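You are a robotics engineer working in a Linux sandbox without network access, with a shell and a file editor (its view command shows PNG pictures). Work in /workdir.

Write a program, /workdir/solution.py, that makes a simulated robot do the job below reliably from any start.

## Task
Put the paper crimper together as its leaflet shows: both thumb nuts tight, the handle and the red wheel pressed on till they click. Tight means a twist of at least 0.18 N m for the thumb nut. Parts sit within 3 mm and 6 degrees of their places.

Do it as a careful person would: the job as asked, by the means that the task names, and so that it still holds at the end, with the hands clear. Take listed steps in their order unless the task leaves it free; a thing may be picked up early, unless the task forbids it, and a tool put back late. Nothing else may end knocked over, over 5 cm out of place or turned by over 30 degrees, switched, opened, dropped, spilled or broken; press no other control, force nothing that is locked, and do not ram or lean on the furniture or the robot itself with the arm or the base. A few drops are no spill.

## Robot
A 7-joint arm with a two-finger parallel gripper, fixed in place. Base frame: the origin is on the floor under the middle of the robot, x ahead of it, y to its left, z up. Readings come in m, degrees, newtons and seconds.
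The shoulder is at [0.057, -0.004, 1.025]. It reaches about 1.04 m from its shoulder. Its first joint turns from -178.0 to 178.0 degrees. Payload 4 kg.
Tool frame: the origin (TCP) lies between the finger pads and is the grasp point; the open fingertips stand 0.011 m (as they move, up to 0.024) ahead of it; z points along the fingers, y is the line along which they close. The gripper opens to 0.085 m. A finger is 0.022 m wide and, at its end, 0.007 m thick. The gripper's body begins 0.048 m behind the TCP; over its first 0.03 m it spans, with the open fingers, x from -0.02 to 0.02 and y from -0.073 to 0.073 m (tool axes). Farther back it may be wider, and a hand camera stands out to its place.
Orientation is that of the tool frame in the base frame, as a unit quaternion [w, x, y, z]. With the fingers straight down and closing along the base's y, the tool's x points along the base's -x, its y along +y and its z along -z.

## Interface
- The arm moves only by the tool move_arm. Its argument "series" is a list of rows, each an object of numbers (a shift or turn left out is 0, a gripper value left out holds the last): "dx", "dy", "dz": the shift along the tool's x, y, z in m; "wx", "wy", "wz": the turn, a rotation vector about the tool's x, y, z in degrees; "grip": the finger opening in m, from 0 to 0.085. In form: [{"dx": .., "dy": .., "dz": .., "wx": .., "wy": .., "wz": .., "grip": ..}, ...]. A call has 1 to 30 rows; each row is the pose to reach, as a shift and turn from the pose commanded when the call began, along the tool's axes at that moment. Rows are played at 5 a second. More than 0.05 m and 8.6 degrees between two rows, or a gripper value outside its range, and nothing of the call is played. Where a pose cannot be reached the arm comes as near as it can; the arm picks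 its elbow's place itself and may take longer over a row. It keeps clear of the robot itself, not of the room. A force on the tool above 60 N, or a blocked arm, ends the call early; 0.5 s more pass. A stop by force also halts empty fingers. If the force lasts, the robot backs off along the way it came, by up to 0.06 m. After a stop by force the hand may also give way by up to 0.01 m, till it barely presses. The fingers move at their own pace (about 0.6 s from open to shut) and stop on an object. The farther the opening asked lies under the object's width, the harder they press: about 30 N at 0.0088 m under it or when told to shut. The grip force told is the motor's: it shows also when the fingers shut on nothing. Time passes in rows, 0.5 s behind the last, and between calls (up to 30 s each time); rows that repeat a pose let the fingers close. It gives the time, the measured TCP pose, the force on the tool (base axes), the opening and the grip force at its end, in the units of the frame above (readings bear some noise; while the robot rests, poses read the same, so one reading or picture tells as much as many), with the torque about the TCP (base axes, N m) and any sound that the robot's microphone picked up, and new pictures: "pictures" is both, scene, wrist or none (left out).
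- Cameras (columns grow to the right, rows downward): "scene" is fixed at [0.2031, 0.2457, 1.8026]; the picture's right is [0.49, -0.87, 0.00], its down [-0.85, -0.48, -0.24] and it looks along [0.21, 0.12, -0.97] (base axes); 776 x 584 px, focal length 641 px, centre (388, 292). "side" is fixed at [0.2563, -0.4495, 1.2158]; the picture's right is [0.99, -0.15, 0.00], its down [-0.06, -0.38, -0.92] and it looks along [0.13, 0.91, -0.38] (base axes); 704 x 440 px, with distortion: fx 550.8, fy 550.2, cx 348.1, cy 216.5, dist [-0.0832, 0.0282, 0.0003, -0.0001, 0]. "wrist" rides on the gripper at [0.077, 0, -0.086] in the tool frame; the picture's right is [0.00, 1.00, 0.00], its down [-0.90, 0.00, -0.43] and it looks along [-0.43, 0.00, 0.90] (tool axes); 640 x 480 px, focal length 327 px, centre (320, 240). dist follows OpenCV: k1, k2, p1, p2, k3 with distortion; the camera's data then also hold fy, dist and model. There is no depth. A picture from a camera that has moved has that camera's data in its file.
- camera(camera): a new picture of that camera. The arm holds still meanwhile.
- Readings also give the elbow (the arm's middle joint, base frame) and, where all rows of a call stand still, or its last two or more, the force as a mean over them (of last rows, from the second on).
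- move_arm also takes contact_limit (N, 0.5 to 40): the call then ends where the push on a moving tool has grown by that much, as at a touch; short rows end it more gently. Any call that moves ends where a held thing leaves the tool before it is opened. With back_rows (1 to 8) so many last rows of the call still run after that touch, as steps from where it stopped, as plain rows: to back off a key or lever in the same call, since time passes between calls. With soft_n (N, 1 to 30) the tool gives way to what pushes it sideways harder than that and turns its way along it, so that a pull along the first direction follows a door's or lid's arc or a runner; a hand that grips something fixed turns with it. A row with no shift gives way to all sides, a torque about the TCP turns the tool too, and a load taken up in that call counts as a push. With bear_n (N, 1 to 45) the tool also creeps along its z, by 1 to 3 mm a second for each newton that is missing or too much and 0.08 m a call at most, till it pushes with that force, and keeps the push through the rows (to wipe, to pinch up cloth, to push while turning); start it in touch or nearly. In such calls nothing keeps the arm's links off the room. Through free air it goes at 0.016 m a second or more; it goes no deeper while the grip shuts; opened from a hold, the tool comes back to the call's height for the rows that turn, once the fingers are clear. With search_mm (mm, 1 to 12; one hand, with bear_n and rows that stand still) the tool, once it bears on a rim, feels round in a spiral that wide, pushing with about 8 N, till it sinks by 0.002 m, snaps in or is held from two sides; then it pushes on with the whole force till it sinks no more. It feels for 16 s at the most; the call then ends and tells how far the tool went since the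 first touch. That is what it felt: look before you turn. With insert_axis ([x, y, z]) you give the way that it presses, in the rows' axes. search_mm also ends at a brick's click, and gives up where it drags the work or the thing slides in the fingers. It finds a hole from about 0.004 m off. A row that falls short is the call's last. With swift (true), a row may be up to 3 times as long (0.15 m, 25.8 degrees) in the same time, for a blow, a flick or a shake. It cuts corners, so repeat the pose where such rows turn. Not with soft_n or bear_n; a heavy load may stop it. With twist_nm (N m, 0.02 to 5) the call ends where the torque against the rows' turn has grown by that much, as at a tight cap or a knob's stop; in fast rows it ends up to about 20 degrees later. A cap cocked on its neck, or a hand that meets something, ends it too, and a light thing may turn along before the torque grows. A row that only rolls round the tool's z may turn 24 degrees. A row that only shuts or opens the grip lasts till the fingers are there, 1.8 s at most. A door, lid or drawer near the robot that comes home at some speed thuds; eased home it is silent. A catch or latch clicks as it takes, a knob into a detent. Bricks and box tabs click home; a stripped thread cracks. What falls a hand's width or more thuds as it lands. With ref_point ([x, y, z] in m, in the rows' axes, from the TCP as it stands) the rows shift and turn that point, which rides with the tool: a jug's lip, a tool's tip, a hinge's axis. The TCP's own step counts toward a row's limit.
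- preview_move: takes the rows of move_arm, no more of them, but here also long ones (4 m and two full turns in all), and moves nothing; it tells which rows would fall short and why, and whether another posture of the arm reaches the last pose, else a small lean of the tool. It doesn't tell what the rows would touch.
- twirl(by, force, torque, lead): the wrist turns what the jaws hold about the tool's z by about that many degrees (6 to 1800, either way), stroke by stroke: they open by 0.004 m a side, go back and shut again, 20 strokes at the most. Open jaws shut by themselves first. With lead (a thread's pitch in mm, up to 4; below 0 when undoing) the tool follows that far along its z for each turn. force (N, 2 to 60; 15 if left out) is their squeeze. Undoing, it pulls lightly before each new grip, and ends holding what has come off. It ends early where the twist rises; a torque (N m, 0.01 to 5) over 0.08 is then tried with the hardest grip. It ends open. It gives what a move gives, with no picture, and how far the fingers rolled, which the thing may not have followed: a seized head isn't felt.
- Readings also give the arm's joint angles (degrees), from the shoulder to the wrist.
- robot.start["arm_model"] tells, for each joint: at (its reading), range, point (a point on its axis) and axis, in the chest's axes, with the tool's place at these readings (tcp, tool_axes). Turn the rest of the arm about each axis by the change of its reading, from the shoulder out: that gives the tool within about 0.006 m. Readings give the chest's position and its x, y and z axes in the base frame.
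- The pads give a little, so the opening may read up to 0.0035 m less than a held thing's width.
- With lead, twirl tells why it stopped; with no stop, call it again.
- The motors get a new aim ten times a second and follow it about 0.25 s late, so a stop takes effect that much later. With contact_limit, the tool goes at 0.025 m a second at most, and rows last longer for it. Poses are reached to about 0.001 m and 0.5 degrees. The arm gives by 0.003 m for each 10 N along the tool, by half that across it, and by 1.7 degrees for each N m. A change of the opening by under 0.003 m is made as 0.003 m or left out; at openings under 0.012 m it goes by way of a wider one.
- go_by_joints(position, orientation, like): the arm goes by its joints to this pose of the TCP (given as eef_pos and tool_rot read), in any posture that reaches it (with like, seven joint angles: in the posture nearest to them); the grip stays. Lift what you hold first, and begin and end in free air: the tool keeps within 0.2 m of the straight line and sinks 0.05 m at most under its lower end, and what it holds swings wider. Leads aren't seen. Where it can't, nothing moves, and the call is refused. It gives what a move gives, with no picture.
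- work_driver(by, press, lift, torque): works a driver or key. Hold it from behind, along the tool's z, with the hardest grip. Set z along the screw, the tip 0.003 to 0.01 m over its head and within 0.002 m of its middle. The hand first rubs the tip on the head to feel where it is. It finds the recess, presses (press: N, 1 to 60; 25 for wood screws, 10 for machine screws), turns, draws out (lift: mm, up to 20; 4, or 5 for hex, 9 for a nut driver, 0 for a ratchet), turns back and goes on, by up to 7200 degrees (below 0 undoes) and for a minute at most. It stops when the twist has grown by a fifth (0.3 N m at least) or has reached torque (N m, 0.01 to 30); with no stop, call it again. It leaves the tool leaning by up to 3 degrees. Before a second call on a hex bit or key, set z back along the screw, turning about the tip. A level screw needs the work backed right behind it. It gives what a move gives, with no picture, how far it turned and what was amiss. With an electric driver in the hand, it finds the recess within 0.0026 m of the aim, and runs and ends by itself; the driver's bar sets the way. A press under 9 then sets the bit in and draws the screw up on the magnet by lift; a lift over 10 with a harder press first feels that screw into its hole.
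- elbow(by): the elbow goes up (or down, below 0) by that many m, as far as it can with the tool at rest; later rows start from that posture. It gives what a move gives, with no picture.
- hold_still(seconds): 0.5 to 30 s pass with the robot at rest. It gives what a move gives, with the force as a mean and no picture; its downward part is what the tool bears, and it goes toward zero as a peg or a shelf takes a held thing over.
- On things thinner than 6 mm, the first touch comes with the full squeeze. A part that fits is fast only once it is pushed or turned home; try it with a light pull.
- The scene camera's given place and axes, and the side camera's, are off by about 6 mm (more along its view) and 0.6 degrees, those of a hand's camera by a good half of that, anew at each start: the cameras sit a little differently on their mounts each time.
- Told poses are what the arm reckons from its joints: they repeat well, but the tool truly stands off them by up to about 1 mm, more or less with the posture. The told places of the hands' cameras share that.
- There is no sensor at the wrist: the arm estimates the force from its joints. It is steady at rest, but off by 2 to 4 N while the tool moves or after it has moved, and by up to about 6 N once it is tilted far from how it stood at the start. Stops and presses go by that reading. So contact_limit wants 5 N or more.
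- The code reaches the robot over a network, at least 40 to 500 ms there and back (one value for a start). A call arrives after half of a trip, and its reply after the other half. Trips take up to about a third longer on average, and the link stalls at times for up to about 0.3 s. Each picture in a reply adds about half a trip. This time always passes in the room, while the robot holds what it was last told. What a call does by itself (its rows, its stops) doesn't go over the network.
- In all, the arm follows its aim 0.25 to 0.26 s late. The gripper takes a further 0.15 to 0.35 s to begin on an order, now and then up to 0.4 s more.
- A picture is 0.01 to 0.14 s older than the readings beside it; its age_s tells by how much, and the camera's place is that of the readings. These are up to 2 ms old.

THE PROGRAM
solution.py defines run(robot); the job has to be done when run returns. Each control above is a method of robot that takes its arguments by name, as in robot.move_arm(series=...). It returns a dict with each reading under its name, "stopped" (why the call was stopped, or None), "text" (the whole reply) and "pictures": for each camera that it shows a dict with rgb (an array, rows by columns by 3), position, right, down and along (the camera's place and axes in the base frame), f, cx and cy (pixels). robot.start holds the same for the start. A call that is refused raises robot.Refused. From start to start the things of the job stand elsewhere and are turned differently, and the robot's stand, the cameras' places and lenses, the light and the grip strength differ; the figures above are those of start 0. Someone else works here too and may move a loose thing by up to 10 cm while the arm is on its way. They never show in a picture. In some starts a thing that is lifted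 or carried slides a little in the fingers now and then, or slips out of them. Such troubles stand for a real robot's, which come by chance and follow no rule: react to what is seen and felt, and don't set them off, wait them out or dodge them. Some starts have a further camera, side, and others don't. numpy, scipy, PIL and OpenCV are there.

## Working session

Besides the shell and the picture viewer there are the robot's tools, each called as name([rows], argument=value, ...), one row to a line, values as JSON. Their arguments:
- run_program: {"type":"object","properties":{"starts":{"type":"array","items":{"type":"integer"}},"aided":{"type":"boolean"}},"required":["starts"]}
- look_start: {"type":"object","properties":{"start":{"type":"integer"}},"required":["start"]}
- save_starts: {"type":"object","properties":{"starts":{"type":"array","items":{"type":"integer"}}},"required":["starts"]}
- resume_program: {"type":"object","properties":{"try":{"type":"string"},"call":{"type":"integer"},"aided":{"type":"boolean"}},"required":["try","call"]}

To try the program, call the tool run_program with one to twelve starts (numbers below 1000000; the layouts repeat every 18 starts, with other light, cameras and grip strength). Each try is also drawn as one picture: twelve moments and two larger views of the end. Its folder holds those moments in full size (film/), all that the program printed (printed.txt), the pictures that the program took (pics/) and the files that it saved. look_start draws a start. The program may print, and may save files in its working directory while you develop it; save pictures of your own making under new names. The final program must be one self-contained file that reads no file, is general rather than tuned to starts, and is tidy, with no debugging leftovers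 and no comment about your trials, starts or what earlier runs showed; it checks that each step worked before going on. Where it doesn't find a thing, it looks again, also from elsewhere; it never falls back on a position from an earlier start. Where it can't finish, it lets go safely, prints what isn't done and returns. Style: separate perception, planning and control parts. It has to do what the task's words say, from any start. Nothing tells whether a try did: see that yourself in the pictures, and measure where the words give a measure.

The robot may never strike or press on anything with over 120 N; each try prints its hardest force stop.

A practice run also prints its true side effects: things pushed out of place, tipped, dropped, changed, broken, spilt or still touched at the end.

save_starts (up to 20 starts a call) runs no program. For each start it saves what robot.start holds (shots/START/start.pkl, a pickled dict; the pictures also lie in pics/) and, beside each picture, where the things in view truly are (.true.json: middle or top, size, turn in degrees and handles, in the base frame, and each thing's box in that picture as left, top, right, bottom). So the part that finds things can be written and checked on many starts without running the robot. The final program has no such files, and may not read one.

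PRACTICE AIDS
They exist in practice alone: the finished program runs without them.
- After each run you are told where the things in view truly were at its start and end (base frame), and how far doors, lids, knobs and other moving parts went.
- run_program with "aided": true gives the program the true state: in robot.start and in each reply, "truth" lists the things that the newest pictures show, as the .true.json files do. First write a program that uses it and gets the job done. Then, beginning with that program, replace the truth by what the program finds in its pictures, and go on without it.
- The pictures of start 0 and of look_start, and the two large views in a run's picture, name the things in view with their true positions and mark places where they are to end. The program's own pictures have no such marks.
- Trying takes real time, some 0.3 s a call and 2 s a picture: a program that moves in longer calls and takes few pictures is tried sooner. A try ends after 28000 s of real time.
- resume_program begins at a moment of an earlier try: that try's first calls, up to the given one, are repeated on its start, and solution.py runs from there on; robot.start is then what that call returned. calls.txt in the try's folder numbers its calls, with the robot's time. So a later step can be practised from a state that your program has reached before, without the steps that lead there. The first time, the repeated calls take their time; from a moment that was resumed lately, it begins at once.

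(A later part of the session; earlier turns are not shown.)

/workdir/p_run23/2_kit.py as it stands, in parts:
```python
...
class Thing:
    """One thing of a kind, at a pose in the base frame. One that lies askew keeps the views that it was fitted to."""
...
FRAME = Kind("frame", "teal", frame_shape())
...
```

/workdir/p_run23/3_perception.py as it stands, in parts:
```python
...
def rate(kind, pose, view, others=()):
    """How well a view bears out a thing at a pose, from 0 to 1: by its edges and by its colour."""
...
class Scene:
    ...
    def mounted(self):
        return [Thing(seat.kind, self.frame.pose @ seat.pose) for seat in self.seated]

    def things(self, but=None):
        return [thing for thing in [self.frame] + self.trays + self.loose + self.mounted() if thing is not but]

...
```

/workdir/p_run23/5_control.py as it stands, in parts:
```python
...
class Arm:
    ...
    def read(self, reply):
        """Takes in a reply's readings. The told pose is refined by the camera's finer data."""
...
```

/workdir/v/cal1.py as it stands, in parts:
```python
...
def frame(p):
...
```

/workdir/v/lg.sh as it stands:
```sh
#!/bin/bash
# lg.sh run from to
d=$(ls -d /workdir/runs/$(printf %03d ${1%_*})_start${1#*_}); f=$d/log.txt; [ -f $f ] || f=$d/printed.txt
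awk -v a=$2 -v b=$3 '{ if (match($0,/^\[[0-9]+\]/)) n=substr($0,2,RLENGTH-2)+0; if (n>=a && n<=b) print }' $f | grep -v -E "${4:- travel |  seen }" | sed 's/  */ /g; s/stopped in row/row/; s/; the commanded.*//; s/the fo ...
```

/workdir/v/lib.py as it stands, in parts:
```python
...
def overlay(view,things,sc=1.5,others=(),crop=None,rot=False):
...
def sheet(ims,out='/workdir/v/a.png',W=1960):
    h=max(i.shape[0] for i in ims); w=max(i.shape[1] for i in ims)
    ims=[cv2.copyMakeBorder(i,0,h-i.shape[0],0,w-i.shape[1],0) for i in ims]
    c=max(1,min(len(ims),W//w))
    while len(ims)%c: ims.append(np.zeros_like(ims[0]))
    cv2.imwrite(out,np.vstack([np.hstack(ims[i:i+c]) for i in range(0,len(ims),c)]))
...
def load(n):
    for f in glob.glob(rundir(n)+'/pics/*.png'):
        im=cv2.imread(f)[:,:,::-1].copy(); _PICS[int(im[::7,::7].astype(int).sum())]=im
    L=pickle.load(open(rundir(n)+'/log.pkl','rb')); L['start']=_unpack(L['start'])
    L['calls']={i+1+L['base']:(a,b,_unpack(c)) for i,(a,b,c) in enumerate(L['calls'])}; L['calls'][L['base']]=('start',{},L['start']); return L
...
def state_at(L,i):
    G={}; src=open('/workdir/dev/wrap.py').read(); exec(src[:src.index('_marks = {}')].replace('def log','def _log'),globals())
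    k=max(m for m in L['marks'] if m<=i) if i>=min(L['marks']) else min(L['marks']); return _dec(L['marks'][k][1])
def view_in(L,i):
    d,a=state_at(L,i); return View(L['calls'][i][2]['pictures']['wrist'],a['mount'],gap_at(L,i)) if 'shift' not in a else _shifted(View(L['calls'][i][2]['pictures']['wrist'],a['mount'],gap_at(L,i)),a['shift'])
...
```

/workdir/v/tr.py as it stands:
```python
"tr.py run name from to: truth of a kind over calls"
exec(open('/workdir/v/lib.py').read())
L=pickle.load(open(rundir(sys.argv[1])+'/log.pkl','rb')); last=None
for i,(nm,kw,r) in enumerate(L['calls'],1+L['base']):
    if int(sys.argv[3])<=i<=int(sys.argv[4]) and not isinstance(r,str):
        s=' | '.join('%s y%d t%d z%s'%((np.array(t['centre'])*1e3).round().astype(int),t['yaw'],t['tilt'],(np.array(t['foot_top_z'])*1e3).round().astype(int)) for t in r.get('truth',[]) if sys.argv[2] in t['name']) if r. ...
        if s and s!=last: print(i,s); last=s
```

run_program(starts=[312,313,314,315,316,317,318,319,320,321,322,323], aided=true)

```text
start 312: the program ran to its end; ended at 925 s after 182 calls; force stops 0; side effects: none; picture: runs/023_start312/film.png
truly, at the start (base frame, m): fluted roller middle [0.071, 0.658, 0.762], turned -131.0 degrees; rubber roller middle [0.121, 0.708, 0.762], turned -124.0 degrees; bridge plate middle [-0.005, 0.601, 0.76], turned -53.0 degrees; feed table middle [0.471, 0.349, 0.753], turned -42.0 degrees; bearing block middle [0.297, 0.326, 0.75], turned 52.0 degrees; bearing block middle [0.251, 0.349, 0.75], turned -112.0 degrees; feed table middle [0.419, 0.29, 0.753], turned -42.0 degrees; bearing block middle [0.381, 0.228, 0.754], turned -42.0 degrees; bearing block middle [0.332, 0.182, 0.754], turned 150.0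 degrees; thumb nut middle [0.376, 0.171, 0.752], turned 139.0 degrees; thumb nut middle [0.448, 0.07, 0.752], turned 126.0 degrees; carrying handle middle [0.491, 0.149, 0.751], turned 29.0 degrees; turning wheel middle [0.544, 0.23, 0.757], turned -42.0 degrees; roller tray middle [0.051, 0.643, 0.751], turned -53.0 degrees; crimper frame middle [0.269, 0.495, 0.804], turned -45.0 degrees
truly, at the end (base frame, m): fluted roller middle [0.276, 0.488, 0.782], turned -135.0 degrees; rubber roller middle [0.269, 0.494, 0.818], turned -135.0 degrees; bridge plate middle [0.268, 0.495, 0.856], turned -45.0 degrees; feed table middle [0.236, 0.462, 0.803], turned -45.0 degrees; bearing block middle [0.216, 0.547, 0.8], turned -45.0 degrees; bearing block middle [0.216, 0.547, 0.836], turned -45.0 degrees; feed table middle [0.302, 0.527, 0.803], turned -45.0 degrees; bearing block middle [0.321, 0.442, 0.8], turned -45.0 degrees; bearing block middle [0.321, 0.442, 0.836], turned 135.0 degrees; thumb nut middle [0.204, 0.534, 0.863], turned 124.0 degrees; thumb nut middle [0.334, 0.455, 0.863], turned 156.0 degrees; carrying handle middle [0.268, 0.495, 0.873], turned 135.0 degrees; turning wheel middle [0.338, 0.425, 0.782], turned 45.0 degrees; crimper frame middle [0.269, 0.495, 0.804], turned -45.0 degrees; crimper leaflet middle [0.38, 0.703, 0.873], turned -44.0 degrees; roller tray middle [0.051, 0.643, 0.751], turned -53.0 degrees
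upper right bearing block: it doesn't sit right
The crimper is put together.

start 313: the program ran to its end; ended at 1133 s after 235 calls; force stops 0; side effects: none; picture: runs/023_start313/film.png
truly, at the start (base frame, m): fluted roller middle [0.142, 0.716, 0.762], turned -118.0 degrees; rubber roller middle [0.179, 0.776, 0.762], turned -111.0 degrees; bridge plate middle [0.081, 0.643, 0.76], turned -40.0 degrees; feed table middle [0.591, 0.398, 0.753], turned -48.0 degrees; bearing block middle [0.466, 0.292, 0.754], turned 136.0 degrees; bearing block middle [0.353, 0.39, 0.75], turned 27.0 degrees; feed table middle [0.534, 0.346, 0.753], turned -48.0 degrees; bearing block middle [0.514, 0.27, 0.754], turned 41.0 degrees; bearing block middle [0.384, 0.292, 0.754], turned 141.0 degrees; thumb nut middle [0.482, 0.179, 0.752], turned -164.0 degrees; thumb nut middle [0.54, 0.157, 0.752], turned -48.0 degrees; carrying handle middle [0.597, 0.206, 0.751], turned -59.0 degrees; turning wheel middle [0.651, 0.273, 0.757], turned -48.0 degrees; crimper frame middle [0.375, 0.53, 0.804], turned -45.0 degrees; fittings tray middle [0.556, 0.288, 0.746], turned -48.0 degrees
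truly, at the end (base frame, m): fluted roller middle [0.382, 0.523, 0.782], turned 46.0 degrees; rubber roller middle [0.375, 0.53, 0.818], turned -134.0 degrees; bridge plate middle [0.375, 0.529, 0.856], turned -44.0 degrees; feed table middle [0.342, 0.497, 0.803], turned -45.0 degrees; bearing block middle [0.323, 0.582, 0.836], turned 136.0 degrees; bearing block middle [0.322, 0.582, 0.8], turned -44.0 degrees; feed table middle [0.408, 0.564, 0.803], turned -45.0 degrees; bearing block middle [0.428, 0.479, 0.8], turned -45.0 degrees; bearing block middle [0.428, 0.479, 0.836], turned 136.0 degrees; thumb nut middle [0.441, 0.491, 0.863], turned -162.0 degrees; thumb nut middle [0.31, 0.569, 0.863], turned -34.0 degrees; carrying handle middle [0.375, 0.529, 0.873], turned -44.0 degrees; turning wheel middle [0.445, 0.461, 0.782], turned -134.0 degrees; crimper frame middle [0.375, 0.53, 0.804], turned -44.0 degrees; crimper leaflet middle [0.505, 0.726, 0.873], turned -46.0 degrees; roller tray middle [0.126, 0.696, 0.751], turned -40.0 degrees
lower right bearing block: it doesn't go in
carrying handle: the grip missed it or caught something else too
red wheel: the turning wheel left the fingers
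The crimper is put together.

start 314: the program ran to its end; ended at 1163 s after 223 calls; force stops 0; side effects: none; picture: runs/023_start314/film.png
truly, at the start (base frame, m): fluted roller middle [0.098, 0.699, 0.762], turned -126.0 degrees; rubber roller middle [0.144, 0.753, 0.762], turned -119.0 degrees; bridge plate middle [0.027, 0.635, 0.76], turned -48.0 degrees; feed table middle [0.517, 0.392, 0.753], turned -42.0 degrees; bearing block middle [0.364, 0.274, 0.754], turned 33.0 degrees; bearing block middle [0.29, 0.382, 0.75], turned 140.0 degrees; feed table middle [0.453, 0.345, 0.753], turned -19.0 degrees; bearing block middle [0.426, 0.272, 0.754], turned -42.0 degrees; bearing block middle [0.388, 0.23, 0.754], turned -42.0 degrees; thumb nut middle [0.589, 0.21, 0.752], turned -153.0 degrees; thumb nut middle [0.44, 0.163, 0.752], turned 3.0 degrees; carrying handle middle [0.507, 0.183, 0.751], turned -43.0 degrees; turning wheel middle [0.553, 0.271, 0.757], turned -66.0 degrees; fittings tray middle [0.493, 0.279, 0.746], turned -42.0 degrees; crimper frame middle [0.304, 0.53, 0.804], turned -45.0 degrees
truly, at the end (base frame, m): fluted roller middle [0.311, 0.523, 0.782], turned 45.0 degrees; rubber roller middle [0.304, 0.531, 0.818], turned -135.0 degrees; bridge plate middle [0.304, 0.531, 0.856], turned -45.0 degrees; feed table middle [0.271, 0.497, 0.803], turned -45.0 degrees; bearing block middle [0.251, 0.583, 0.8], turned -45.0 degrees; bearing block middle [0.356, 0.478, 0.836], turned 135.0 degrees; feed table middle [0.337, 0.563, 0.803], turned -45.0 degrees; bearing block middle [0.251, 0.583, 0.836], turned -45.0 degrees; bearing block middle [0.356, 0.478, 0.8], turned -45.0 degrees; thumb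 nut middle [0.369, 0.491, 0.863], turned -73.0 degrees; thumb nut middle [0.239, 0.57, 0.863], turned -3.0 degrees; carrying handle middle [0.304, 0.531, 0.873], turned 135.0 degrees; turning wheel middle [0.374, 0.46, 0.782], turned 45.0 degrees; crimper frame middle [0.304, 0.53, 0.804], turned -45.0 degrees; crimper leaflet middle [0.447, 0.725, 0.873], turned -49.0 degrees; roller tray middle [0.08, 0.682, 0.751], turned -48.0 degrees
back feed table: it isn't between the fingers
upper left bearing block: the bearing block left the fingers
carrying handle: the carrying handle left the fingers
carrying handle: the carrying handle left the fingers
The crimper is put together.

start 315: the program ran to its end; ended at 819 s after 163 calls; force stops 0; side effects: none; picture: runs/023_start315/film.png
truly, at the start (base frame, m): fluted roller middle [0.261, 0.682, 0.762], turned -107.0 degrees; rubber roller middle [0.286, 0.748, 0.762], turned -100.0 degrees; bridge plate middle [0.215, 0.598, 0.76], turned -29.0 degrees; feed table middle [0.694, 0.366, 0.753], turned -45.0 degrees; bearing block middle [0.476, 0.312, 0.75], turned -22.0 degrees; bearing block middle [0.518, 0.25, 0.754], turned -45.0 degrees; feed table middle [0.639, 0.311, 0.753], turned -45.0 degrees; bearing block middle [0.629, 0.241, 0.754], turned 63.0 degrees; bearing block middle [0.557, 0.211, 0.754], turned -45.0 degrees; thumb nut middle [0.608, 0.17, 0.752], turned -45.0 degrees; thumb nut middle [0.665, 0.097, 0.752], turned 124.0 degrees; carrying handle middle [0.683, 0.165, 0.751], turned -17.0 degrees; turning wheel middle [0.728, 0.214, 0.757], turned -39.0 degrees; crimper frame middle [0.481, 0.495, 0.804], turned -45.0 degrees; fittings tray middle [0.665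, 0.255, 0.746], turned -45.0 degrees
truly, at the end (base frame, m): fluted roller middle [0.487, 0.488, 0.782], turned -135.0 degrees; rubber roller middle [0.481, 0.495, 0.818], turned -135.0 degrees; bridge plate middle [0.481, 0.495, 0.856], turned -45.0 degrees; feed table middle [0.447, 0.462, 0.803], turned -45.0 degrees; bearing block middle [0.533, 0.443, 0.836], turned 135.0 degrees; bearing block middle [0.428, 0.547, 0.8], turned -45.0 degrees; feed table middle [0.514, 0.529, 0.803], turned -45.0 degrees; bearing block middle [0.429, 0.547, 0.836], turned 135.0 degrees; bearing block middle [0.533, 0.443, 0.8], turned -45.0 degrees; thumb nut middle [0.416, 0.535, 0.863], turned -38.0 degrees; thumb nut middle [0.546, 0.455, 0.863], turned -173.0 degrees; carrying handle middle [0.481, 0.495, 0.873], turned 135.0 degrees; turning wheel middle [0.55, 0.426, 0.782], turned -135.0 degrees; crimper frame middle [0.481, 0.495, 0.804], turned -45.0 degrees; crimper leaflet middle [0.589, 0.746, 0.873], turned -50.0 degrees; roller tray middle [0.249, 0.659, 0.751], turned -29.0 degrees
The crimper is put together.

start 316: the program ran to its end; ended at 835 s after 165 calls; force stops 0; side effects: none; picture: runs/023_start316/film.png
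truly, at the start (base frame, m): fluted roller middle [0.179, 0.631, 0.762], turned -172.0 degrees; rubber roller middle [0.229, 0.682, 0.762], turned -167.0 degrees; bridge plate middle [0.15, 0.515, 0.76], turned -27.0 degrees; feed table middle [0.589, 0.332, 0.753], turned -50.0 degrees; bearing block middle [0.448, 0.267, 0.754], turned -50.0 degrees; bearing block middle [0.332, 0.28, 0.75], turned 99.0 degrees; feed table middle [0.53, 0.282, 0.753], turned -50.0 degrees; bearing block middle [0.495, 0.238, 0.754], turned -28.0 degrees; bearing block middle [0.46, 0.202, 0.754], turned 5.0 degrees; thumb nut middle [0.487, 0.144, 0.752], turned -50.0 degrees; thumb nut middle [0.558, 0.071, 0.752], turned -14.0 degrees; carrying handle middle [0.545, 0.174, 0.751], turned -137.0 degrees; turning wheel middle [0.645, 0.205, 0.757], turned -50.0 degrees; fittings tray middle [0.551, 0.223, 0.746], turned -50.0 degrees; crimper frame middle [0.375, 0.46, 0.804], turned -45.0 degrees
truly, at the end (base frame, m): fluted roller middle [0.381, 0.453, 0.782], turned -135.0 degrees; rubber roller middle [0.374, 0.46, 0.818], turned -135.0 degrees; bridge plate middle [0.375, 0.459, 0.856], turned -45.0 degrees; feed table middle [0.342, 0.427, 0.803], turned -45.0 degrees; bearing block middle [0.322, 0.512, 0.8], turned -45.0 degrees; bearing block middle [0.427, 0.407, 0.8], turned 135.0 degrees; feed table middle [0.408, 0.493, 0.803], turned -45.0 degrees; bearing block middle [0.322, 0.512, 0.836], turned -45.0 degrees; bearing block middle [0.427, 0.407, 0.836], turned -46.0 degrees; thumb nut middle [0.31, 0.499, 0.863], turned -35.0 degrees; thumb nut middle [0.44, 0.42, 0.863], turned -18.0 degrees; carrying handle middle [0.375, 0.459, 0.873], turned -45.0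 degrees; turning wheel middle [0.444, 0.39, 0.782], turned 45.0 degrees; crimper frame middle [0.375, 0.46, 0.804], turned -45.0 degrees; crimper leaflet middle [0.538, 0.632, 0.873], turned -48.0 degrees; roller tray middle [0.159, 0.616, 0.751], turned -53.0 degrees
The crimper is put together.

start 317: the program ran to its end; ended at 1310 s after 237 calls; force stops 0; side effects: none; picture: runs/023_start317/film.png
truly, at the start (base frame, m): fluted roller middle [0.283, 0.677, 0.762], turned -135.0 degrees; rubber roller middle [0.336, 0.723, 0.762], turned -128.0 degrees; bridge plate middle [0.203, 0.625, 0.76], turned -57.0 degrees; feed table middle [0.689, 0.365, 0.753], turned -48.0 degrees; bearing block middle [0.52, 0.28, 0.754], turned 67.0 degrees; bearing block middle [0.473, 0.334, 0.75], turned 110.0 degrees; feed table middle [0.631, 0.313, 0.753], turned -48.0 degrees; bearing block middle [0.587, 0.255, 0.754], turned -48.0 degrees; bearing block middle [0.529, 0.213, 0.754], turned -82.0 degrees; thumb nut middle [0.584, 0.145, 0.752], turned 53.0 degrees; thumb nut middle [0.659, 0.094, 0.752], turned -53.0 degrees; carrying handle middle [0.668, 0.202, 0.751], turned 55.0 degrees; turning wheel middle [0.749, 0.24, 0.757], turned -48.0 degrees
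truly, at the end (base frame, m): fluted roller middle [0.488, 0.487, 0.782], turned 45.0 degrees; rubber roller middle [0.482, 0.494, 0.818], turned -135.0 degrees; bridge plate middle [0.481, 0.495, 0.856], turned -45.0 degrees; feed table middle [0.448, 0.462, 0.803], turned -45.0 degrees; bearing block middle [0.429, 0.547, 0.8], turned 135.0 degrees; bearing block middle [0.429, 0.547, 0.836], turned 134.0 degrees; feed table middle [0.514, 0.528, 0.803], turned -45.0 degrees; bearing block middle [0.533, 0.442, 0.8], turned -45.0 degrees; bearing block middle [0.533, 0.442, 0.836], turned -45.0 degrees; thumb nut middle [0.416, 0.535, 0.863], turned 63.0 degrees; thumb nut middle [0.546, 0.455, 0.863], turned -173.0 degrees; carrying handle middle [0.481, 0.495, 0.873], turned 135.0 degrees; turning wheel middle [0.551, 0.424, 0.782], turned 45.0 degrees; crimper frame middle [0.481, 0.495, 0.804], turned -45.0 degrees; crimper leaflet middle [0.614, 0.72, 0.873], turned -43.0 degrees; roller tray middle [0.262, 0.663, 0.751], turned -57.0 degrees
red wheel: the frame isn't where it was
The crimper is put together.

start 318: the program ran to its end; ended at 967 s after 188 calls; force stops 0; side effects: none; picture: runs/023_start318/film.png
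truly, at the start (base frame, m): fluted roller middle [0.311, 0.648, 0.762], turned -166.0 degrees; rubber roller middle [0.355, 0.703, 0.762], turned -159.0 degrees; bridge plate middle [0.275, 0.525, 0.76], turned -61.0 degrees; feed table middle [0.731, 0.333, 0.753], turned -44.0 degrees; bearing block middle [0.476, 0.302, 0.75], turned 172.0 degrees; bearing block middle [0.558, 0.212, 0.754], turned -44.0 degrees; feed table middle [0.677, 0.276, 0.753], turned -44.0 degrees; bearing block middle [0.637, 0.215, 0.754], turned -44.0 degrees; bearing block middle [0.598, 0.174, 0.754], turned -44.0 degrees; thumb nut middle [0.656, 0.119, 0.752], turned -114.0 degrees; thumb nut middle [0.732, 0.071, 0.752], turned -33.0 degrees; carrying handle middle [0.767, 0.175, 0.751], turned -43.0 degrees; turning wheel middle [0.719, 0.148, 0.757], turned 19.0 degrees; roller tray middle [0.292, 0.631, 0.751], turned -47.0 degrees
truly, at the end (base frame, m): fluted roller middle [0.525, 0.451, 0.782], turned 48.0 degrees; rubber roller middle [0.518, 0.457, 0.818], turned 48.0 degrees; bridge plate middle [0.518, 0.458, 0.856], turned 138.0 degrees; feed table middle [0.486, 0.423, 0.803], turned -42.0 degrees; bearing block middle [0.463, 0.508, 0.8], turned 137.0 degrees; bearing block middle [0.573, 0.408, 0.8], turned -42.0 degrees; feed table middle [0.55, 0.493, 0.803], turned -42.0 degrees; bearing block middle [0.463, 0.508, 0.836], turned -42.0 degrees; bearing block middle [0.573, 0.408, 0.836], turned -43.0 degrees; thumb nut middle [0.451, 0.494, 0.863], turned -108.0 degrees; thumb nut middle [0.585, 0.421, 0.863], turned -41.0 degrees; carrying handle middle [0.518, 0.458, 0.873], turned 138.0 degrees; turning wheel middle [0.59, 0.392, 0.782], turned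 -132.0 degrees; crimper frame middle [0.518, 0.458, 0.804], turned -42.0 degrees; crimper leaflet middle [0.687, 0.654, 0.873], turned -48.0 degrees; roller tray middle [0.293, 0.631, 0.751], turned -47.0 degrees
fluted roller: the frame isn't where it was
The crimper is put together.

start 319: the program ran to its end; ended at 865 s after 151 calls; force stops 0; side effects: none; picture: runs/023_start319/film.png
truly, at the start (base frame, m): fluted roller middle [0.175, 0.644, 0.762], turned -125.0 degrees; rubber roller middle [0.22, 0.699, 0.762], turned -119.0 degrees; bridge plate middle [0.105, 0.58, 0.76], turned -48.0 degrees; feed table middle [0.573, 0.322, 0.753], turned 132.0 degrees; bearing block middle [0.406, 0.293, 0.75], turned 177.0 degrees; bearing block middle [0.358, 0.268, 0.75], turned -76.0 degrees; feed table middle [0.524, 0.25, 0.753], turned -41.0 degrees; bearing block middle [0.507, 0.165, 0.754], turned -54.0 degrees; bearing block middle [0.45, 0.144, 0.754], turned -41.0 degrees; thumb nut middle [0.532, 0.088, 0.752], turned 15.0 degrees; thumb nut middle [0.565, 0.031, 0.752], turned 159.0 degrees; carrying handle middle [0.58, 0.134, 0.762], turned -41.0 degrees; turning wheel middle [0.617, 0.187, 0.757], turned 60.0 degrees; roller tray middle [0.156, 0.628, 0.751], turned -48.0 degrees; crimper frame middle [0.375, 0.46, 0.804], turned -45.0 degrees
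truly, at the end (base frame, m): fluted roller middle [0.382, 0.452, 0.782], turned -135.0 degrees; rubber roller middle [0.374, 0.46, 0.818], turned -135.0 degrees; bridge plate middle [0.375, 0.459, 0.856], turned -45.0 degrees; feed table middle [0.341, 0.427, 0.803], turned 135.0 degrees; bearing block middle [0.427, 0.408, 0.836], turned -45.0 degrees; bearing block middle [0.322, 0.512, 0.8], turned -45.0 degrees; feed table middle [0.408, 0.493, 0.803], turned -45.0 degrees; bearing block middle [0.427, 0.408, 0.8], turned -45.0 degrees; bearing block middle [0.322, 0.512, 0.836], turned -45.0 degrees; thumb nut middle [0.31, 0.499, 0.863], turned 21.0 degrees; thumb nut middle [0.44, 0.42, 0.863], turned 174.0 degrees; carrying handle middle [0.375, 0.459, 0.873], turned -44.0 degrees; turning wheel middle [0.445, 0.39, 0.782], turned 45.0 degrees; crimper frame middle [0.375, 0.46, 0.804], turned -45.0 degrees; crimper leaflet middle [0.5, 0.68, 0.873], turned -50.0 degrees; roller tray middle [0.156, 0.628, 0.751], turned -48.0 degrees
The crimper is put together.

start 320: the program ran to its end; ended at 950 s after 188 calls; force stops 0; side effects: none; picture: runs/023_start320/film.png
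truly, at the start (base frame, m): fluted roller middle [0.171, 0.695, 0.762], turned -116.0 degrees; rubber roller middle [0.212, 0.753, 0.762], turned -110.0 degrees; bridge plate middle [0.106, 0.653, 0.76], turned -35.0 degrees; feed table middle [0.588, 0.402, 0.753], turned -45.0 degrees; bearing block middle [0.454, 0.351, 0.754], turned -7.0 degrees; bearing block middle [0.366, 0.358, 0.75], turned 11.0 degrees; feed table middle [0.533, 0.346, 0.753], turned -45.0 degrees; bearing block middle [0.491, 0.286, 0.754], turned -45.0 degrees; bearing block middle [0.451, 0.246, 0.754], turned -45.0 degrees; thumb nut middle [0.583, 0.153, 0.752], turned 157.0 degrees; thumb nut middle [0.548, 0.119, 0.752], turned -35.0 degrees; carrying handle middle [0.612, 0.219, 0.751], turned 89.0 degrees; turning wheel middle [0.654, 0.279, 0.757], turned -45.0 degrees; roller tray middle [0.153, 0.678, 0.751], turned -44.0 degrees; crimper frame middle [0.375, 0.53, 0.804], turned -45.0 degrees
truly, at the end (base frame, m): fluted roller middle [0.381, 0.524, 0.782], turned 45.0 degrees; rubber roller middle [0.374, 0.531, 0.818], turned -135.0 degrees; bridge plate middle [0.376, 0.53, 0.856], turned -45.0 degrees; feed table middle [0.342, 0.498, 0.803], turned -45.0 degrees; bearing block middle [0.427, 0.478, 0.836], turned 135.0 degrees; bearing block middle [0.322, 0.583, 0.8], turned -45.0 degrees; feed table middle [0.408, 0.564, 0.803], turned -45.0 degrees; bearing block middle [0.427, 0.478, 0.8], turned -45.0 degrees; bearing block middle [0.322, 0.582, 0.836], turned -45.0 degrees; thumb nut middle [0.31, 0.57, 0.863], turned -112.0 degrees; thumb nut middle [0.44, 0.491, 0.863], turned -17.0 degrees; carrying handle middle [0.376, 0.53, 0.873], turned -45.0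 degrees; turning wheel middle [0.444, 0.461, 0.782], turned -134.0 degrees; crimper frame middle [0.375, 0.53, 0.804], turned -45.0 degrees; crimper leaflet middle [0.472, 0.741, 0.873], turned -46.0 degrees; roller tray middle [0.153, 0.678, 0.751], turned -44.0 degrees
right thumb nut: the thumb nut left the fingers
The crimper is put together.

start 321: the program ran to its end; ended at 824 s after 154 calls; force stops 0; side effects: none; picture: runs/023_start321/film.png
truly, at the start (base frame, m): fluted roller middle [0.103, 0.655, 0.762], turned -133.0 degrees; rubber roller middle [0.144, 0.712, 0.762], turned -126.0 degrees; bridge plate middle [0.052, 0.577, 0.76], turned 119.0 degrees; feed table middle [0.534, 0.317, 0.753], turned -45.0 degrees; bearing block middle [0.384, 0.253, 0.754], turned 1.0 degrees; bearing block middle [0.357, 0.314, 0.75], turned 28.0 degrees; feed table middle [0.479, 0.262, 0.753], turned -45.0 degrees; bearing block middle [0.437, 0.201, 0.754], turned -45.0 degrees; bearing block middle [0.397, 0.161, 0.754], turned -45.0 degrees; thumb nut middle [0.448, 0.12, 0.752], turned -45.0 degrees; thumb nut middle [0.495, 0.074, 0.752], turned -45.0 degrees; carrying handle middle [0.526, 0.141, 0.762], turned -45.0 degrees; turning wheel middle [0.562, 0.177, 0.757], turned 25.0 degrees; fittings tray middle [0.504, 0.205, 0.746], turned -45.0 degrees
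truly, at the end (base frame, m): fluted roller middle [0.311, 0.452, 0.782], turned -135.0 degrees; rubber roller middle [0.304, 0.46, 0.818], turned -135.0 degrees; bridge plate middle [0.304, 0.46, 0.856], turned 135.0 degrees; feed table middle [0.271, 0.427, 0.803], turned 135.0 degrees; bearing block middle [0.356, 0.407, 0.836], turned -45.0 degrees; bearing block middle [0.251, 0.512, 0.8], turned 135.0 degrees; feed table middle [0.337, 0.493, 0.803], turned -45.0 degrees; bearing block middle [0.356, 0.407, 0.8], turned -45.0 degrees; bearing block middle [0.252, 0.512, 0.836], turned -45.0 degrees; thumb nut middle [0.239, 0.499, 0.863], turned -22.0 degrees; thumb nut middle [0.369, 0.42, 0.863], turned -29.0 degrees; carrying handle middle [0.304, 0.46, 0.873], turned -45.0 degrees; turning wheel middle [0.374, 0.39, 0.782], turned 45.0 degrees; crimper frame middle [0.304, 0.46, 0.804], turned -45.0 degrees; crimper leaflet middle [0.444, 0.681, 0.873], turned -40.0 degrees; roller tray middle [0.085, 0.637, 0.751], turned -44.0 degrees
The crimper is put together.

start 322: the program ran to its end; ended at 906 s after 169 calls; force stops 0; side effects: none; picture: runs/023_start322/film.png
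truly, at the start (base frame, m): fluted roller middle [0.081, 0.639, 0.762], turned -130.0 degrees; rubber roller middle [0.131, 0.689, 0.762], turned -124.0 degrees; bridge plate middle [0.006, 0.581, 0.76], turned -53.0 degrees; feed table middle [0.52, 0.317, 0.753], turned -41.0 degrees; bearing block middle [0.252, 0.342, 0.75], turned -143.0 degrees; bearing block middle [0.275, 0.304, 0.75], turned 117.0 degrees; feed table middle [0.468, 0.258, 0.753], turned -41.0 degrees; bearing block middle [0.48, 0.134, 0.754], turned -125.0 degrees; bearing block middle [0.411, 0.152, 0.754], turned 65.0 degrees; thumb nut middle [0.442, 0.087, 0.752], turned 117.0 degrees; thumb nut middle [0.524, 0.053, 0.752], turned -174.0 degrees; carrying handle middle [0.522, 0.141, 0.762], turned -41.0 degrees; turning wheel middle [0.573, 0.199, 0.757], turned -68.0 degrees; fittings tray middle [0.497, 0.203, 0.746], turned -41.0 degrees
truly, at the end (base frame, m): fluted roller middle [0.311, 0.452, 0.782], turned -135.0 degrees; rubber roller middle [0.304, 0.46, 0.818], turned 45.0 degrees; bridge plate middle [0.304, 0.46, 0.856], turned -45.0 degrees; feed table middle [0.271, 0.427, 0.803], turned 135.0 degrees; bearing block middle [0.252, 0.512, 0.836], turned 135.0 degrees; bearing block middle [0.356, 0.407, 0.8], turned -45.0 degrees; feed table middle [0.337, 0.493, 0.803], turned -45.0 degrees; bearing block middle [0.356, 0.407, 0.836], turned 135.0 degrees; bearing block middle [0.252, 0.512, 0.8], turned 135.0 degrees; thumb nut middle [0.239, 0.499, 0.863], turned 151.0 degrees; thumb nut middle [0.369, 0.42, 0.863], turned -156.0 degrees; carrying handle middle [0.304, 0.46, 0.873], turned -45.0 degrees; turning wheel middle [0.374, 0.39, 0.782], turned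 45.0 degrees; crimper frame middle [0.304, 0.46, 0.804], turned -45.0 degrees; crimper leaflet middle [0.46, 0.62, 0.873], turned -46.0 degrees; roller tray middle [0.061, 0.623, 0.751], turned -53.0 degrees
The crimper is put together.

start 323: the program ran to its end; ended at 1170 s after 212 calls; force stops 0; side effects: none; picture: runs/023_start323/film.png
truly, at the start (base frame, m): fluted roller middle [0.185, 0.538, 0.762], turned -105.0 degrees; rubber roller middle [0.22, 0.599, 0.762], turned -97.0 degrees; bridge plate middle [0.1, 0.445, 0.76], turned 166.0 degrees; feed table middle [0.626, 0.214, 0.753], turned -48.0 degrees; bearing block middle [0.503, 0.118, 0.754], turned -60.0 degrees; bearing block middle [0.383, 0.181, 0.75], turned -23.0 degrees; feed table middle [0.568, 0.162, 0.753], turned -48.0 degrees; bearing block middle [0.65, 0.124, 0.754], turned -39.0 degrees; bearing block middle [0.637, -0.009, 0.754], turned -128.0 degrees; thumb nut middle [0.519, 0.037, 0.752], turned 31.0 degrees; thumb nut middle [0.574, -0.027, 0.752], turned -48.0 degrees; carrying handle middle [0.614, 0.048, 0.751], turned 66.0 degrees; turning wheel middle [0.685, 0.089, 0.757], turned -48.0 degrees; fittings tray middle [0.591, 0.104, 0.746], turned -48.0 degrees
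truly, at the end (base frame, m): fluted roller middle [0.417, 0.347, 0.782], turned -135.0 degrees; rubber roller middle [0.41, 0.353, 0.818], turned 45.0 degrees; bridge plate middle [0.411, 0.353, 0.856], turned 135.0 degrees; feed table middle [0.377, 0.321, 0.803], turned 135.0 degrees; bearing block middle [0.358, 0.406, 0.8], turned -45.0 degrees; bearing block middle [0.462, 0.301, 0.836], turned -45.0 degrees; feed table middle [0.444, 0.387, 0.803], turned -45.0 degrees; bearing block middle [0.358, 0.406, 0.836], turned -45.0 degrees; bearing block middle [0.463, 0.301, 0.8], turned -45.0 degrees; thumb nut middle [0.345, 0.393, 0.863], turned 57.0 degrees; thumb nut middle [0.475, 0.314, 0.863], turned -45.0 degrees; carrying handle middle [0.411, 0.353, 0.873], turned -45.0 degrees; turning wheel middle [0.48, 0.284, 0.782], turned -135.0 degrees; crimper frame middle [0.41, 0.354, 0.804], turned -45.0 degrees; crimper leaflet middle [0.53, 0.578, 0.873], turned -41.0 degrees; roller tray middle [0.169, 0.518, 0.751], turned -38.0 degrees
upper left bearing block: the bearing block left the fingers
upper left bearing block: the bearing block left the fingers
The crimper is put together.
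```

```bash
cd /workdir; for s in 312 313 314 317 318; do echo "## $s"; grep -B9 SETBACK runs/023_start$s/log.txt | grep -v -E " travel |=====" | sed 's/  */ /g; s/stopped in row/row/; s/; the commanded.*//' | cut -c1-160 | head -30; done
```

```text
## 312
[77] align [270.81 496.23 740.02] -45.1189 0.7575 [ -1.18 -0.08 -15.54] 0.4315 [-0.6 0.6 0.3]
[78] load bearing block [0.22 0.04 0.55] slide [-1.05 0.23 1.59] [-1.37 3.18 -0.01] q [0.88 0.86 0.9 ]
[78] align [270.56 495.72 740.24] -45.3853 0.8326 [ 0.2 0.07 -0.11] 0.4303 [-0.8 1.4 0.9]
[79] enter 2.1139 [-0.2 3. 6.2]
[79] entered 2.3635 [0.8 0.35 2.11]
[80] seated 0.8259 False [0. 0.49 5.74]
[82] seated 0.83 False [ 0.63 -0.67 3.8 ]
[82] SETBACK it doesn't sit right [328.94 429.23 954.96]
## 313
[61] STOP move_arm row 3: it sank and bears again, or is held from two sides
[61] grope [0.0028, 0.0015, -0.0574] [-0.4 0.3 1.3]
[61] entered 3.1505 [ 2.04 1.96 -0. ]
[63] load bearing block [1.57 0.35 0.23] slide [-2.28 -0.3 2.56] [-0.5 1.82 0.24] q [0.82 0.77 0.89]
[63] align [375.75 529.45 739.67] -44.6743 0.8126 [-2.18 -1.45 -6.52] 0.6971 [ 0.5 0.1 -0.1]
[64] load bearing block [1.57 0.35 0.23] slide [-2.14 -0.3 2.37] [-0.4 1.89 0.16] q [0.82 0.8 0.92]
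[64] align [375.73 529.71 739.59] -44.6532 0.8277 [ 0.02 -0.83 -0.51] 0.192 [ 1.4 0.4 -1.4]
[65] enter 1.2156 [2.6 3.1 3.3]
[65] entered 3.2955 [2.32 1.7 1.21]
[66] SETBACK it doesn't go in [426.61 477.2 889.58]
--
[160] tight -0.1037 0.8738
[161] seated 0.8336 True [0.03 0.36 0.19]
[161] grasp 13.0478 False False lean 0.008 0.0 0.07
[162] hover carrying handle [597.08 206.4 750.58] 0.9944 0.0008 0.6197 0
[164] down [0.02 0.38 0.62] [ 0.15 -0.22 -0.01] 0.9676
[164] both [ 0.2 -0.23 0.04]
[165] closed 0.0588 1.5 [ 0.1 -0.2 7.1]
[166] SETBACK the grip missed it or caught something else too [595.85 204.86 776.32]
--
[205] press 0.018 [ 0.2 -0.1 -1.8] [-4.4 -7.2 23.5] 0.07
[207] seated 0.9894 True [-0.23 -1.1 -0.29]
[207] grasp 4.8828 True False lean 60.0409 29.9615 0.047
[208] hover turning wheel [651.35 272.36 756.94] 0.9112 0.001 0.0567 0
[210] down [-0.19 -0.08 -1.05] [0.26 0.18 0.22] 0.8998
[210] both [0.15 0.03 0.49]
[212] closed 0.0476 39.0 [-1.4 -1.8 0.9]
[213] SETBACK the turning wheel left the fingers [654.97 262.53 809.23]
## 314
[15] grope [0.0006, -0.0004, -0.0003] [ 1.2 -3.7 7.8]
[16] load fluted roller [-0.22 -0.02 -0.81] slide [-0.14 0.04 -1.15] [-0.01 0. 0.02] q [0.76 0.68 0.71]
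[16] entered 1.2113 [ 0.09 -0.65 0.22]
[17] seated 0.8265 True [ 0.35 -0.53 0.96]
[17] grasp 0.5769 True False lean 0.0114 0.1419 0.014
[18] hover feed table [453.66 346.09 753.05] 0.9236 0.0007 0.0785 0
[20] down [0.25 0.05 0.5 ] [-0.45 -1.62 -0.11] 0.0619
[20] SETBACK it isn't between the fingers [503.1 335.34 779.79]
--
[74] seated 0.7758 True [-0.07 -0.28 0.52]
[74] grasp 0.5428 True False lean 0.0115 0.0347 0.0196
[75] hover bearing block [427.55 272.9 754.04] 0.8474 0.0006 0.5636 0
[77] down [-0.72 0.73 0.08] [-0.31 0.53 0.22] 0.9413
[77] both [-0.43 0.36 0.01]
[78] closed 0.02 42.1 [-0.8 -1.4 -1.3]
[79] STOP move_arm row 7: the held thing left the tool
[79] SETBACK the bearing block left the fingers [426.84 273.86 804.28]
--
[164] grasp 9.7622 False False lean 30.0201 60.0 0.07
[165] hover carrying handle [450.87 317.73 750.74] 0.9916 0.001 0.305 0
[167] down [0.48 0.34 0.13] [-0.08 -0.22 0.35] 0.9539
[167] both [-0.03 -0.3 0.36]
[168] closed 0.0699 41.6 [ 1.6 -0.8 -1.3]
[170] STOP move_arm row 6: the held thing left the tool
[170] SETBACK the carrying handle left the fingers [453.35 300.96 810.61]
--
[178] grasp 9.8878 False False lean 30.0573 60.0 0.07
[179] hover carrying handle [450.32 317.29 750.87] 0.9865 0.0007 0.2277 0
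[181] down [-0.25 0.34 0.4 ] [-0.48 -0.33 0.23] 0.9587
[181] both [-0.38 -0.34 0.26]
## 317
[171] hover turning wheel [750.03 242.39 757.04] 0.8698 0.0009 0.0655 0
[173] down [ 1.14 -0.59 -0.52] [0.08 0.8 0.26] 0.8625
[173] both [-0.07 -0.52 2.71]
[175] closed 0.0473 35.8 [-1.3 -0.7 -0.5]
[177] load turning wheel [ 0.05 -0.01 0.05] slide [ 0.11 -0.01 0.02] [ 0.01 -2.69 -0.03] q [0.76 0.73 0.72]
[177] align [484.35 496.21 739.05] -45.1014 0.3096 [-8.27 12.75 2.5 ] 0.4511 [-1.8 -2.3 -0.7]
[177] SETBACK the frame isn't where it was [587.16 388.65 789.39]
## 318
[15] align [515.84 460.74 740.18] -44.9319 0.8529 [ 0.17 -0.08 -0.16] 0.235 [ 0.4 1. -4.7]
[16] STOP move_arm row 23: the force on the tool changed by as much as was asked
[16] enter 7.2532 [-2.4 1. -0.3]
[17] STOP move_arm row 3: it sank and bears again, or is held from two sides
[17] grope [0.0011, -0.0022, -0.0067] [ 0.7 1.7 -4.6]
[18] load fluted roller [-0.02 -0.23 -0.01] slide [ 0.41 0.2 -1.59] [ 0.08 -2.73 -0.26] q [0.7 0.73 0.82]
[18] entered 6.7999 [ 1.38 -2.94 0.17]
[20] load fluted roller [-0.02 -0.23 -0.01] slide [ 0.4 0.21 -1.03] [ 0.09 -2.44 -0.3 ] q [0.7 0.74 0.82]
[20] align [515.82 460.96 739.97] -44.8239 0.3074 [-1.71 1.97 -6.57] 3.2958 [ 1.9 1.4 -6.2]
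[20] SETBACK the frame isn't where it was [519.72 457.14 877.33]
```

```bash
cd /workdir; v/lg.sh 23_317 177 240 | grep -v -E "=====|press" | head -50; cat > /tmp/t.py <<'EOF'
exec(open('/workdir/v/lib.py').read())
L=load('23_317'); d,a=state_at(L,176); sc=d['scene']; v=view_in(L,177)
ims=[overlay(v,[Thing(FRAME,sc.anchor)]+sc.mounted(),1.0,sc.things())]
print(sc.anchor.p,sc.frame.pose.p,rate(FRAME,sc.anchor,v,sc.mounted()))
L=load('23_313')
for i in (164,165): ims.append(overlay(view_in(L,i),[],1.0))
sheet(ims)
EOF
python3 /tmp/t.py; python3 v/tr.py 23_313 "carrying handle" 160 170; grep -h -E "^\[[0-9]+\] (enter|grope) " runs/023*/log.txt | awk '$2=="grope"' | wc -l
```

```text
[177] load turning wheel [ 0.05 -0.01 0.05] slide [ 0.11 -0.01 0.02] [ 0.01 -2.69 -0.03] q [0.76 0.73 0.72]
[177] align [484.35 496.21 739.05] -45.1014 0.3096 [-8.27 12.75 2.5 ] 0.4511 [-1.8 -2.3 -0.7]
[177] SETBACK the frame isn't where it was [587.16 388.65 789.39]
[186] frame [482.04 496.27 739.66] -45.3891 mount [ -2.19 -1.56 -2.18 -1.94 -14.62 1.75] 0.815
[186] inspect [750.32 244.8 756.89] -4.0529
[188] flat [751.06 243.15 756.78] 0.0001 [ 0. -0. 1.] 0.6582
[188] askew [753.07 245.06 765.01] 8.2046 [0.65 0.06 0.76] 0.4549
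[190] guide 0.0 [ 0.38 0.17 -0.18]
[200] inspect [740.03 233.65 786. ] 0.0
[202] flat [ 0. -0. 13.] 0.0 [0. 0. 1.] 0.0
[202] askew [751.09 243.22 763.63] 0.0748 [-0.1 -0.03 -0.99] 0.5379
[202] inspect [718.9 253.9 777. ] 0.0
[204] flat [ 0. -0. 13.] 0.0 [0. 0. 1.] 0.0
[204] askew [732.88 256.71 770.4 ] 94.5941 [-0.03 0.98 -0.2 ] 0.0862
[204] inspect [716.47 239.92 825. ] 0.0
[206] flat [ 0. -0. 13.] 0.0 [0. 0. 1.] 0.0
[206] askew [749.53 246.27 758.46] 47.3284 [0.14 0.04 0.99] 0.6147
[208] inspect [745.17 230.74 828. ] 0.0
[210] flat [ 0. -0. 13.] 0.0 [0. 0. 1.] 0.0
[210] askew [751.51 239.81 778.92] -147.3938 [0.57 0.29 0.76] 0.4508
[210] inspect [763.46 239.52 795. ] 0.0
[212] flat [ 0. -0. 13.] 0.0 [0. 0. 1.] 0.0
[212] askew [754.9 246.57 783.72] 3.2162 [-0.16 0.8 0.58] 0.5392
[218] inspect [753.8 251.81 801. ] 0.0
[220] flat [ 0. -0. 13.] 0.0 [0. 0. 1.] 0.0
[220] askew [755.49 244.26 782.81] -137.9107 [0.4 0.74 0.54] 0.469
[220] inspect [735.62 247.49 819. ] 0.0
[222] flat [ 0. -0. 13.] 0.0 [0. 0. 1.] 0.0
[222] askew [747.73 244. 764.68] 120.5389 [0.16 0.57 0.8 ] 0.5014
[222] grasp 5.7898 True False lean 30.0019 61.1209 0.047
[223] hover turning wheel [748.24 246.11 756.84] 0.832 0.0041 0.0222 0
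[225] down [-0.24 -0.45 -0.05] [-0.87 0.43 -0.43] 0.7158
[225] both [ 0.82 -0.93 -1.39]
[227] closed 0.0479 35.9 [-2.3 0.4 1.6]
[229] load turning wheel [-0.41 0.09 0.49] slide [0.04 0.02 0.04] [ 0.18 0.04 -0.11] q [0.65 0.62 0.64]
[229] align [481.28 496.11 740.26] -45.6427 0.4843 [-10.39 9.38 -2.74] 0.2967 [-2.9 -1.8 -0.1]
[230] load turning wheel [-0.41 0.09 0.49] slide [ 0.41 -0.06 -0.41] [-0.07 0.82 0.02] q [0.65 0.64 0.67]
[230] align [480.03 496.75 741.05] -45.0999 0.7277 [-1.16 1.99 0.06] 0.5536 [-1.8 -0.4 0.2]
[231] load turning wheel [-0.41 0.09 0.49] slide [ 0.06 -0.02 0.05] [ 0.09 0.13 -0.05] q [0.65 0.62 0.64]
[231] align [480.05 496.37 741.08] -45.2658 0.7332 [-0.38 -0.63 0.56] 0.1488 [-2.4 0.4 -1.1]
[232] enter -1.1133 [-1. -0.9 -0.8]
[232] entered 0.7178 [ 0.23 0.23 -0.64]
[233] ! heard: snap
[235] seated 0.8315 True [ 0.46 -0.06 -0.19]
[237] end; cpu 236.0847
[0.48 0.5  0.74] [0.48 0.5  0.74] 0.29727178439723184
160 [597 206 751] y-59 t90 z[744 758]
165 [596 209 751] y-58 t90 z[744 758]
16
```

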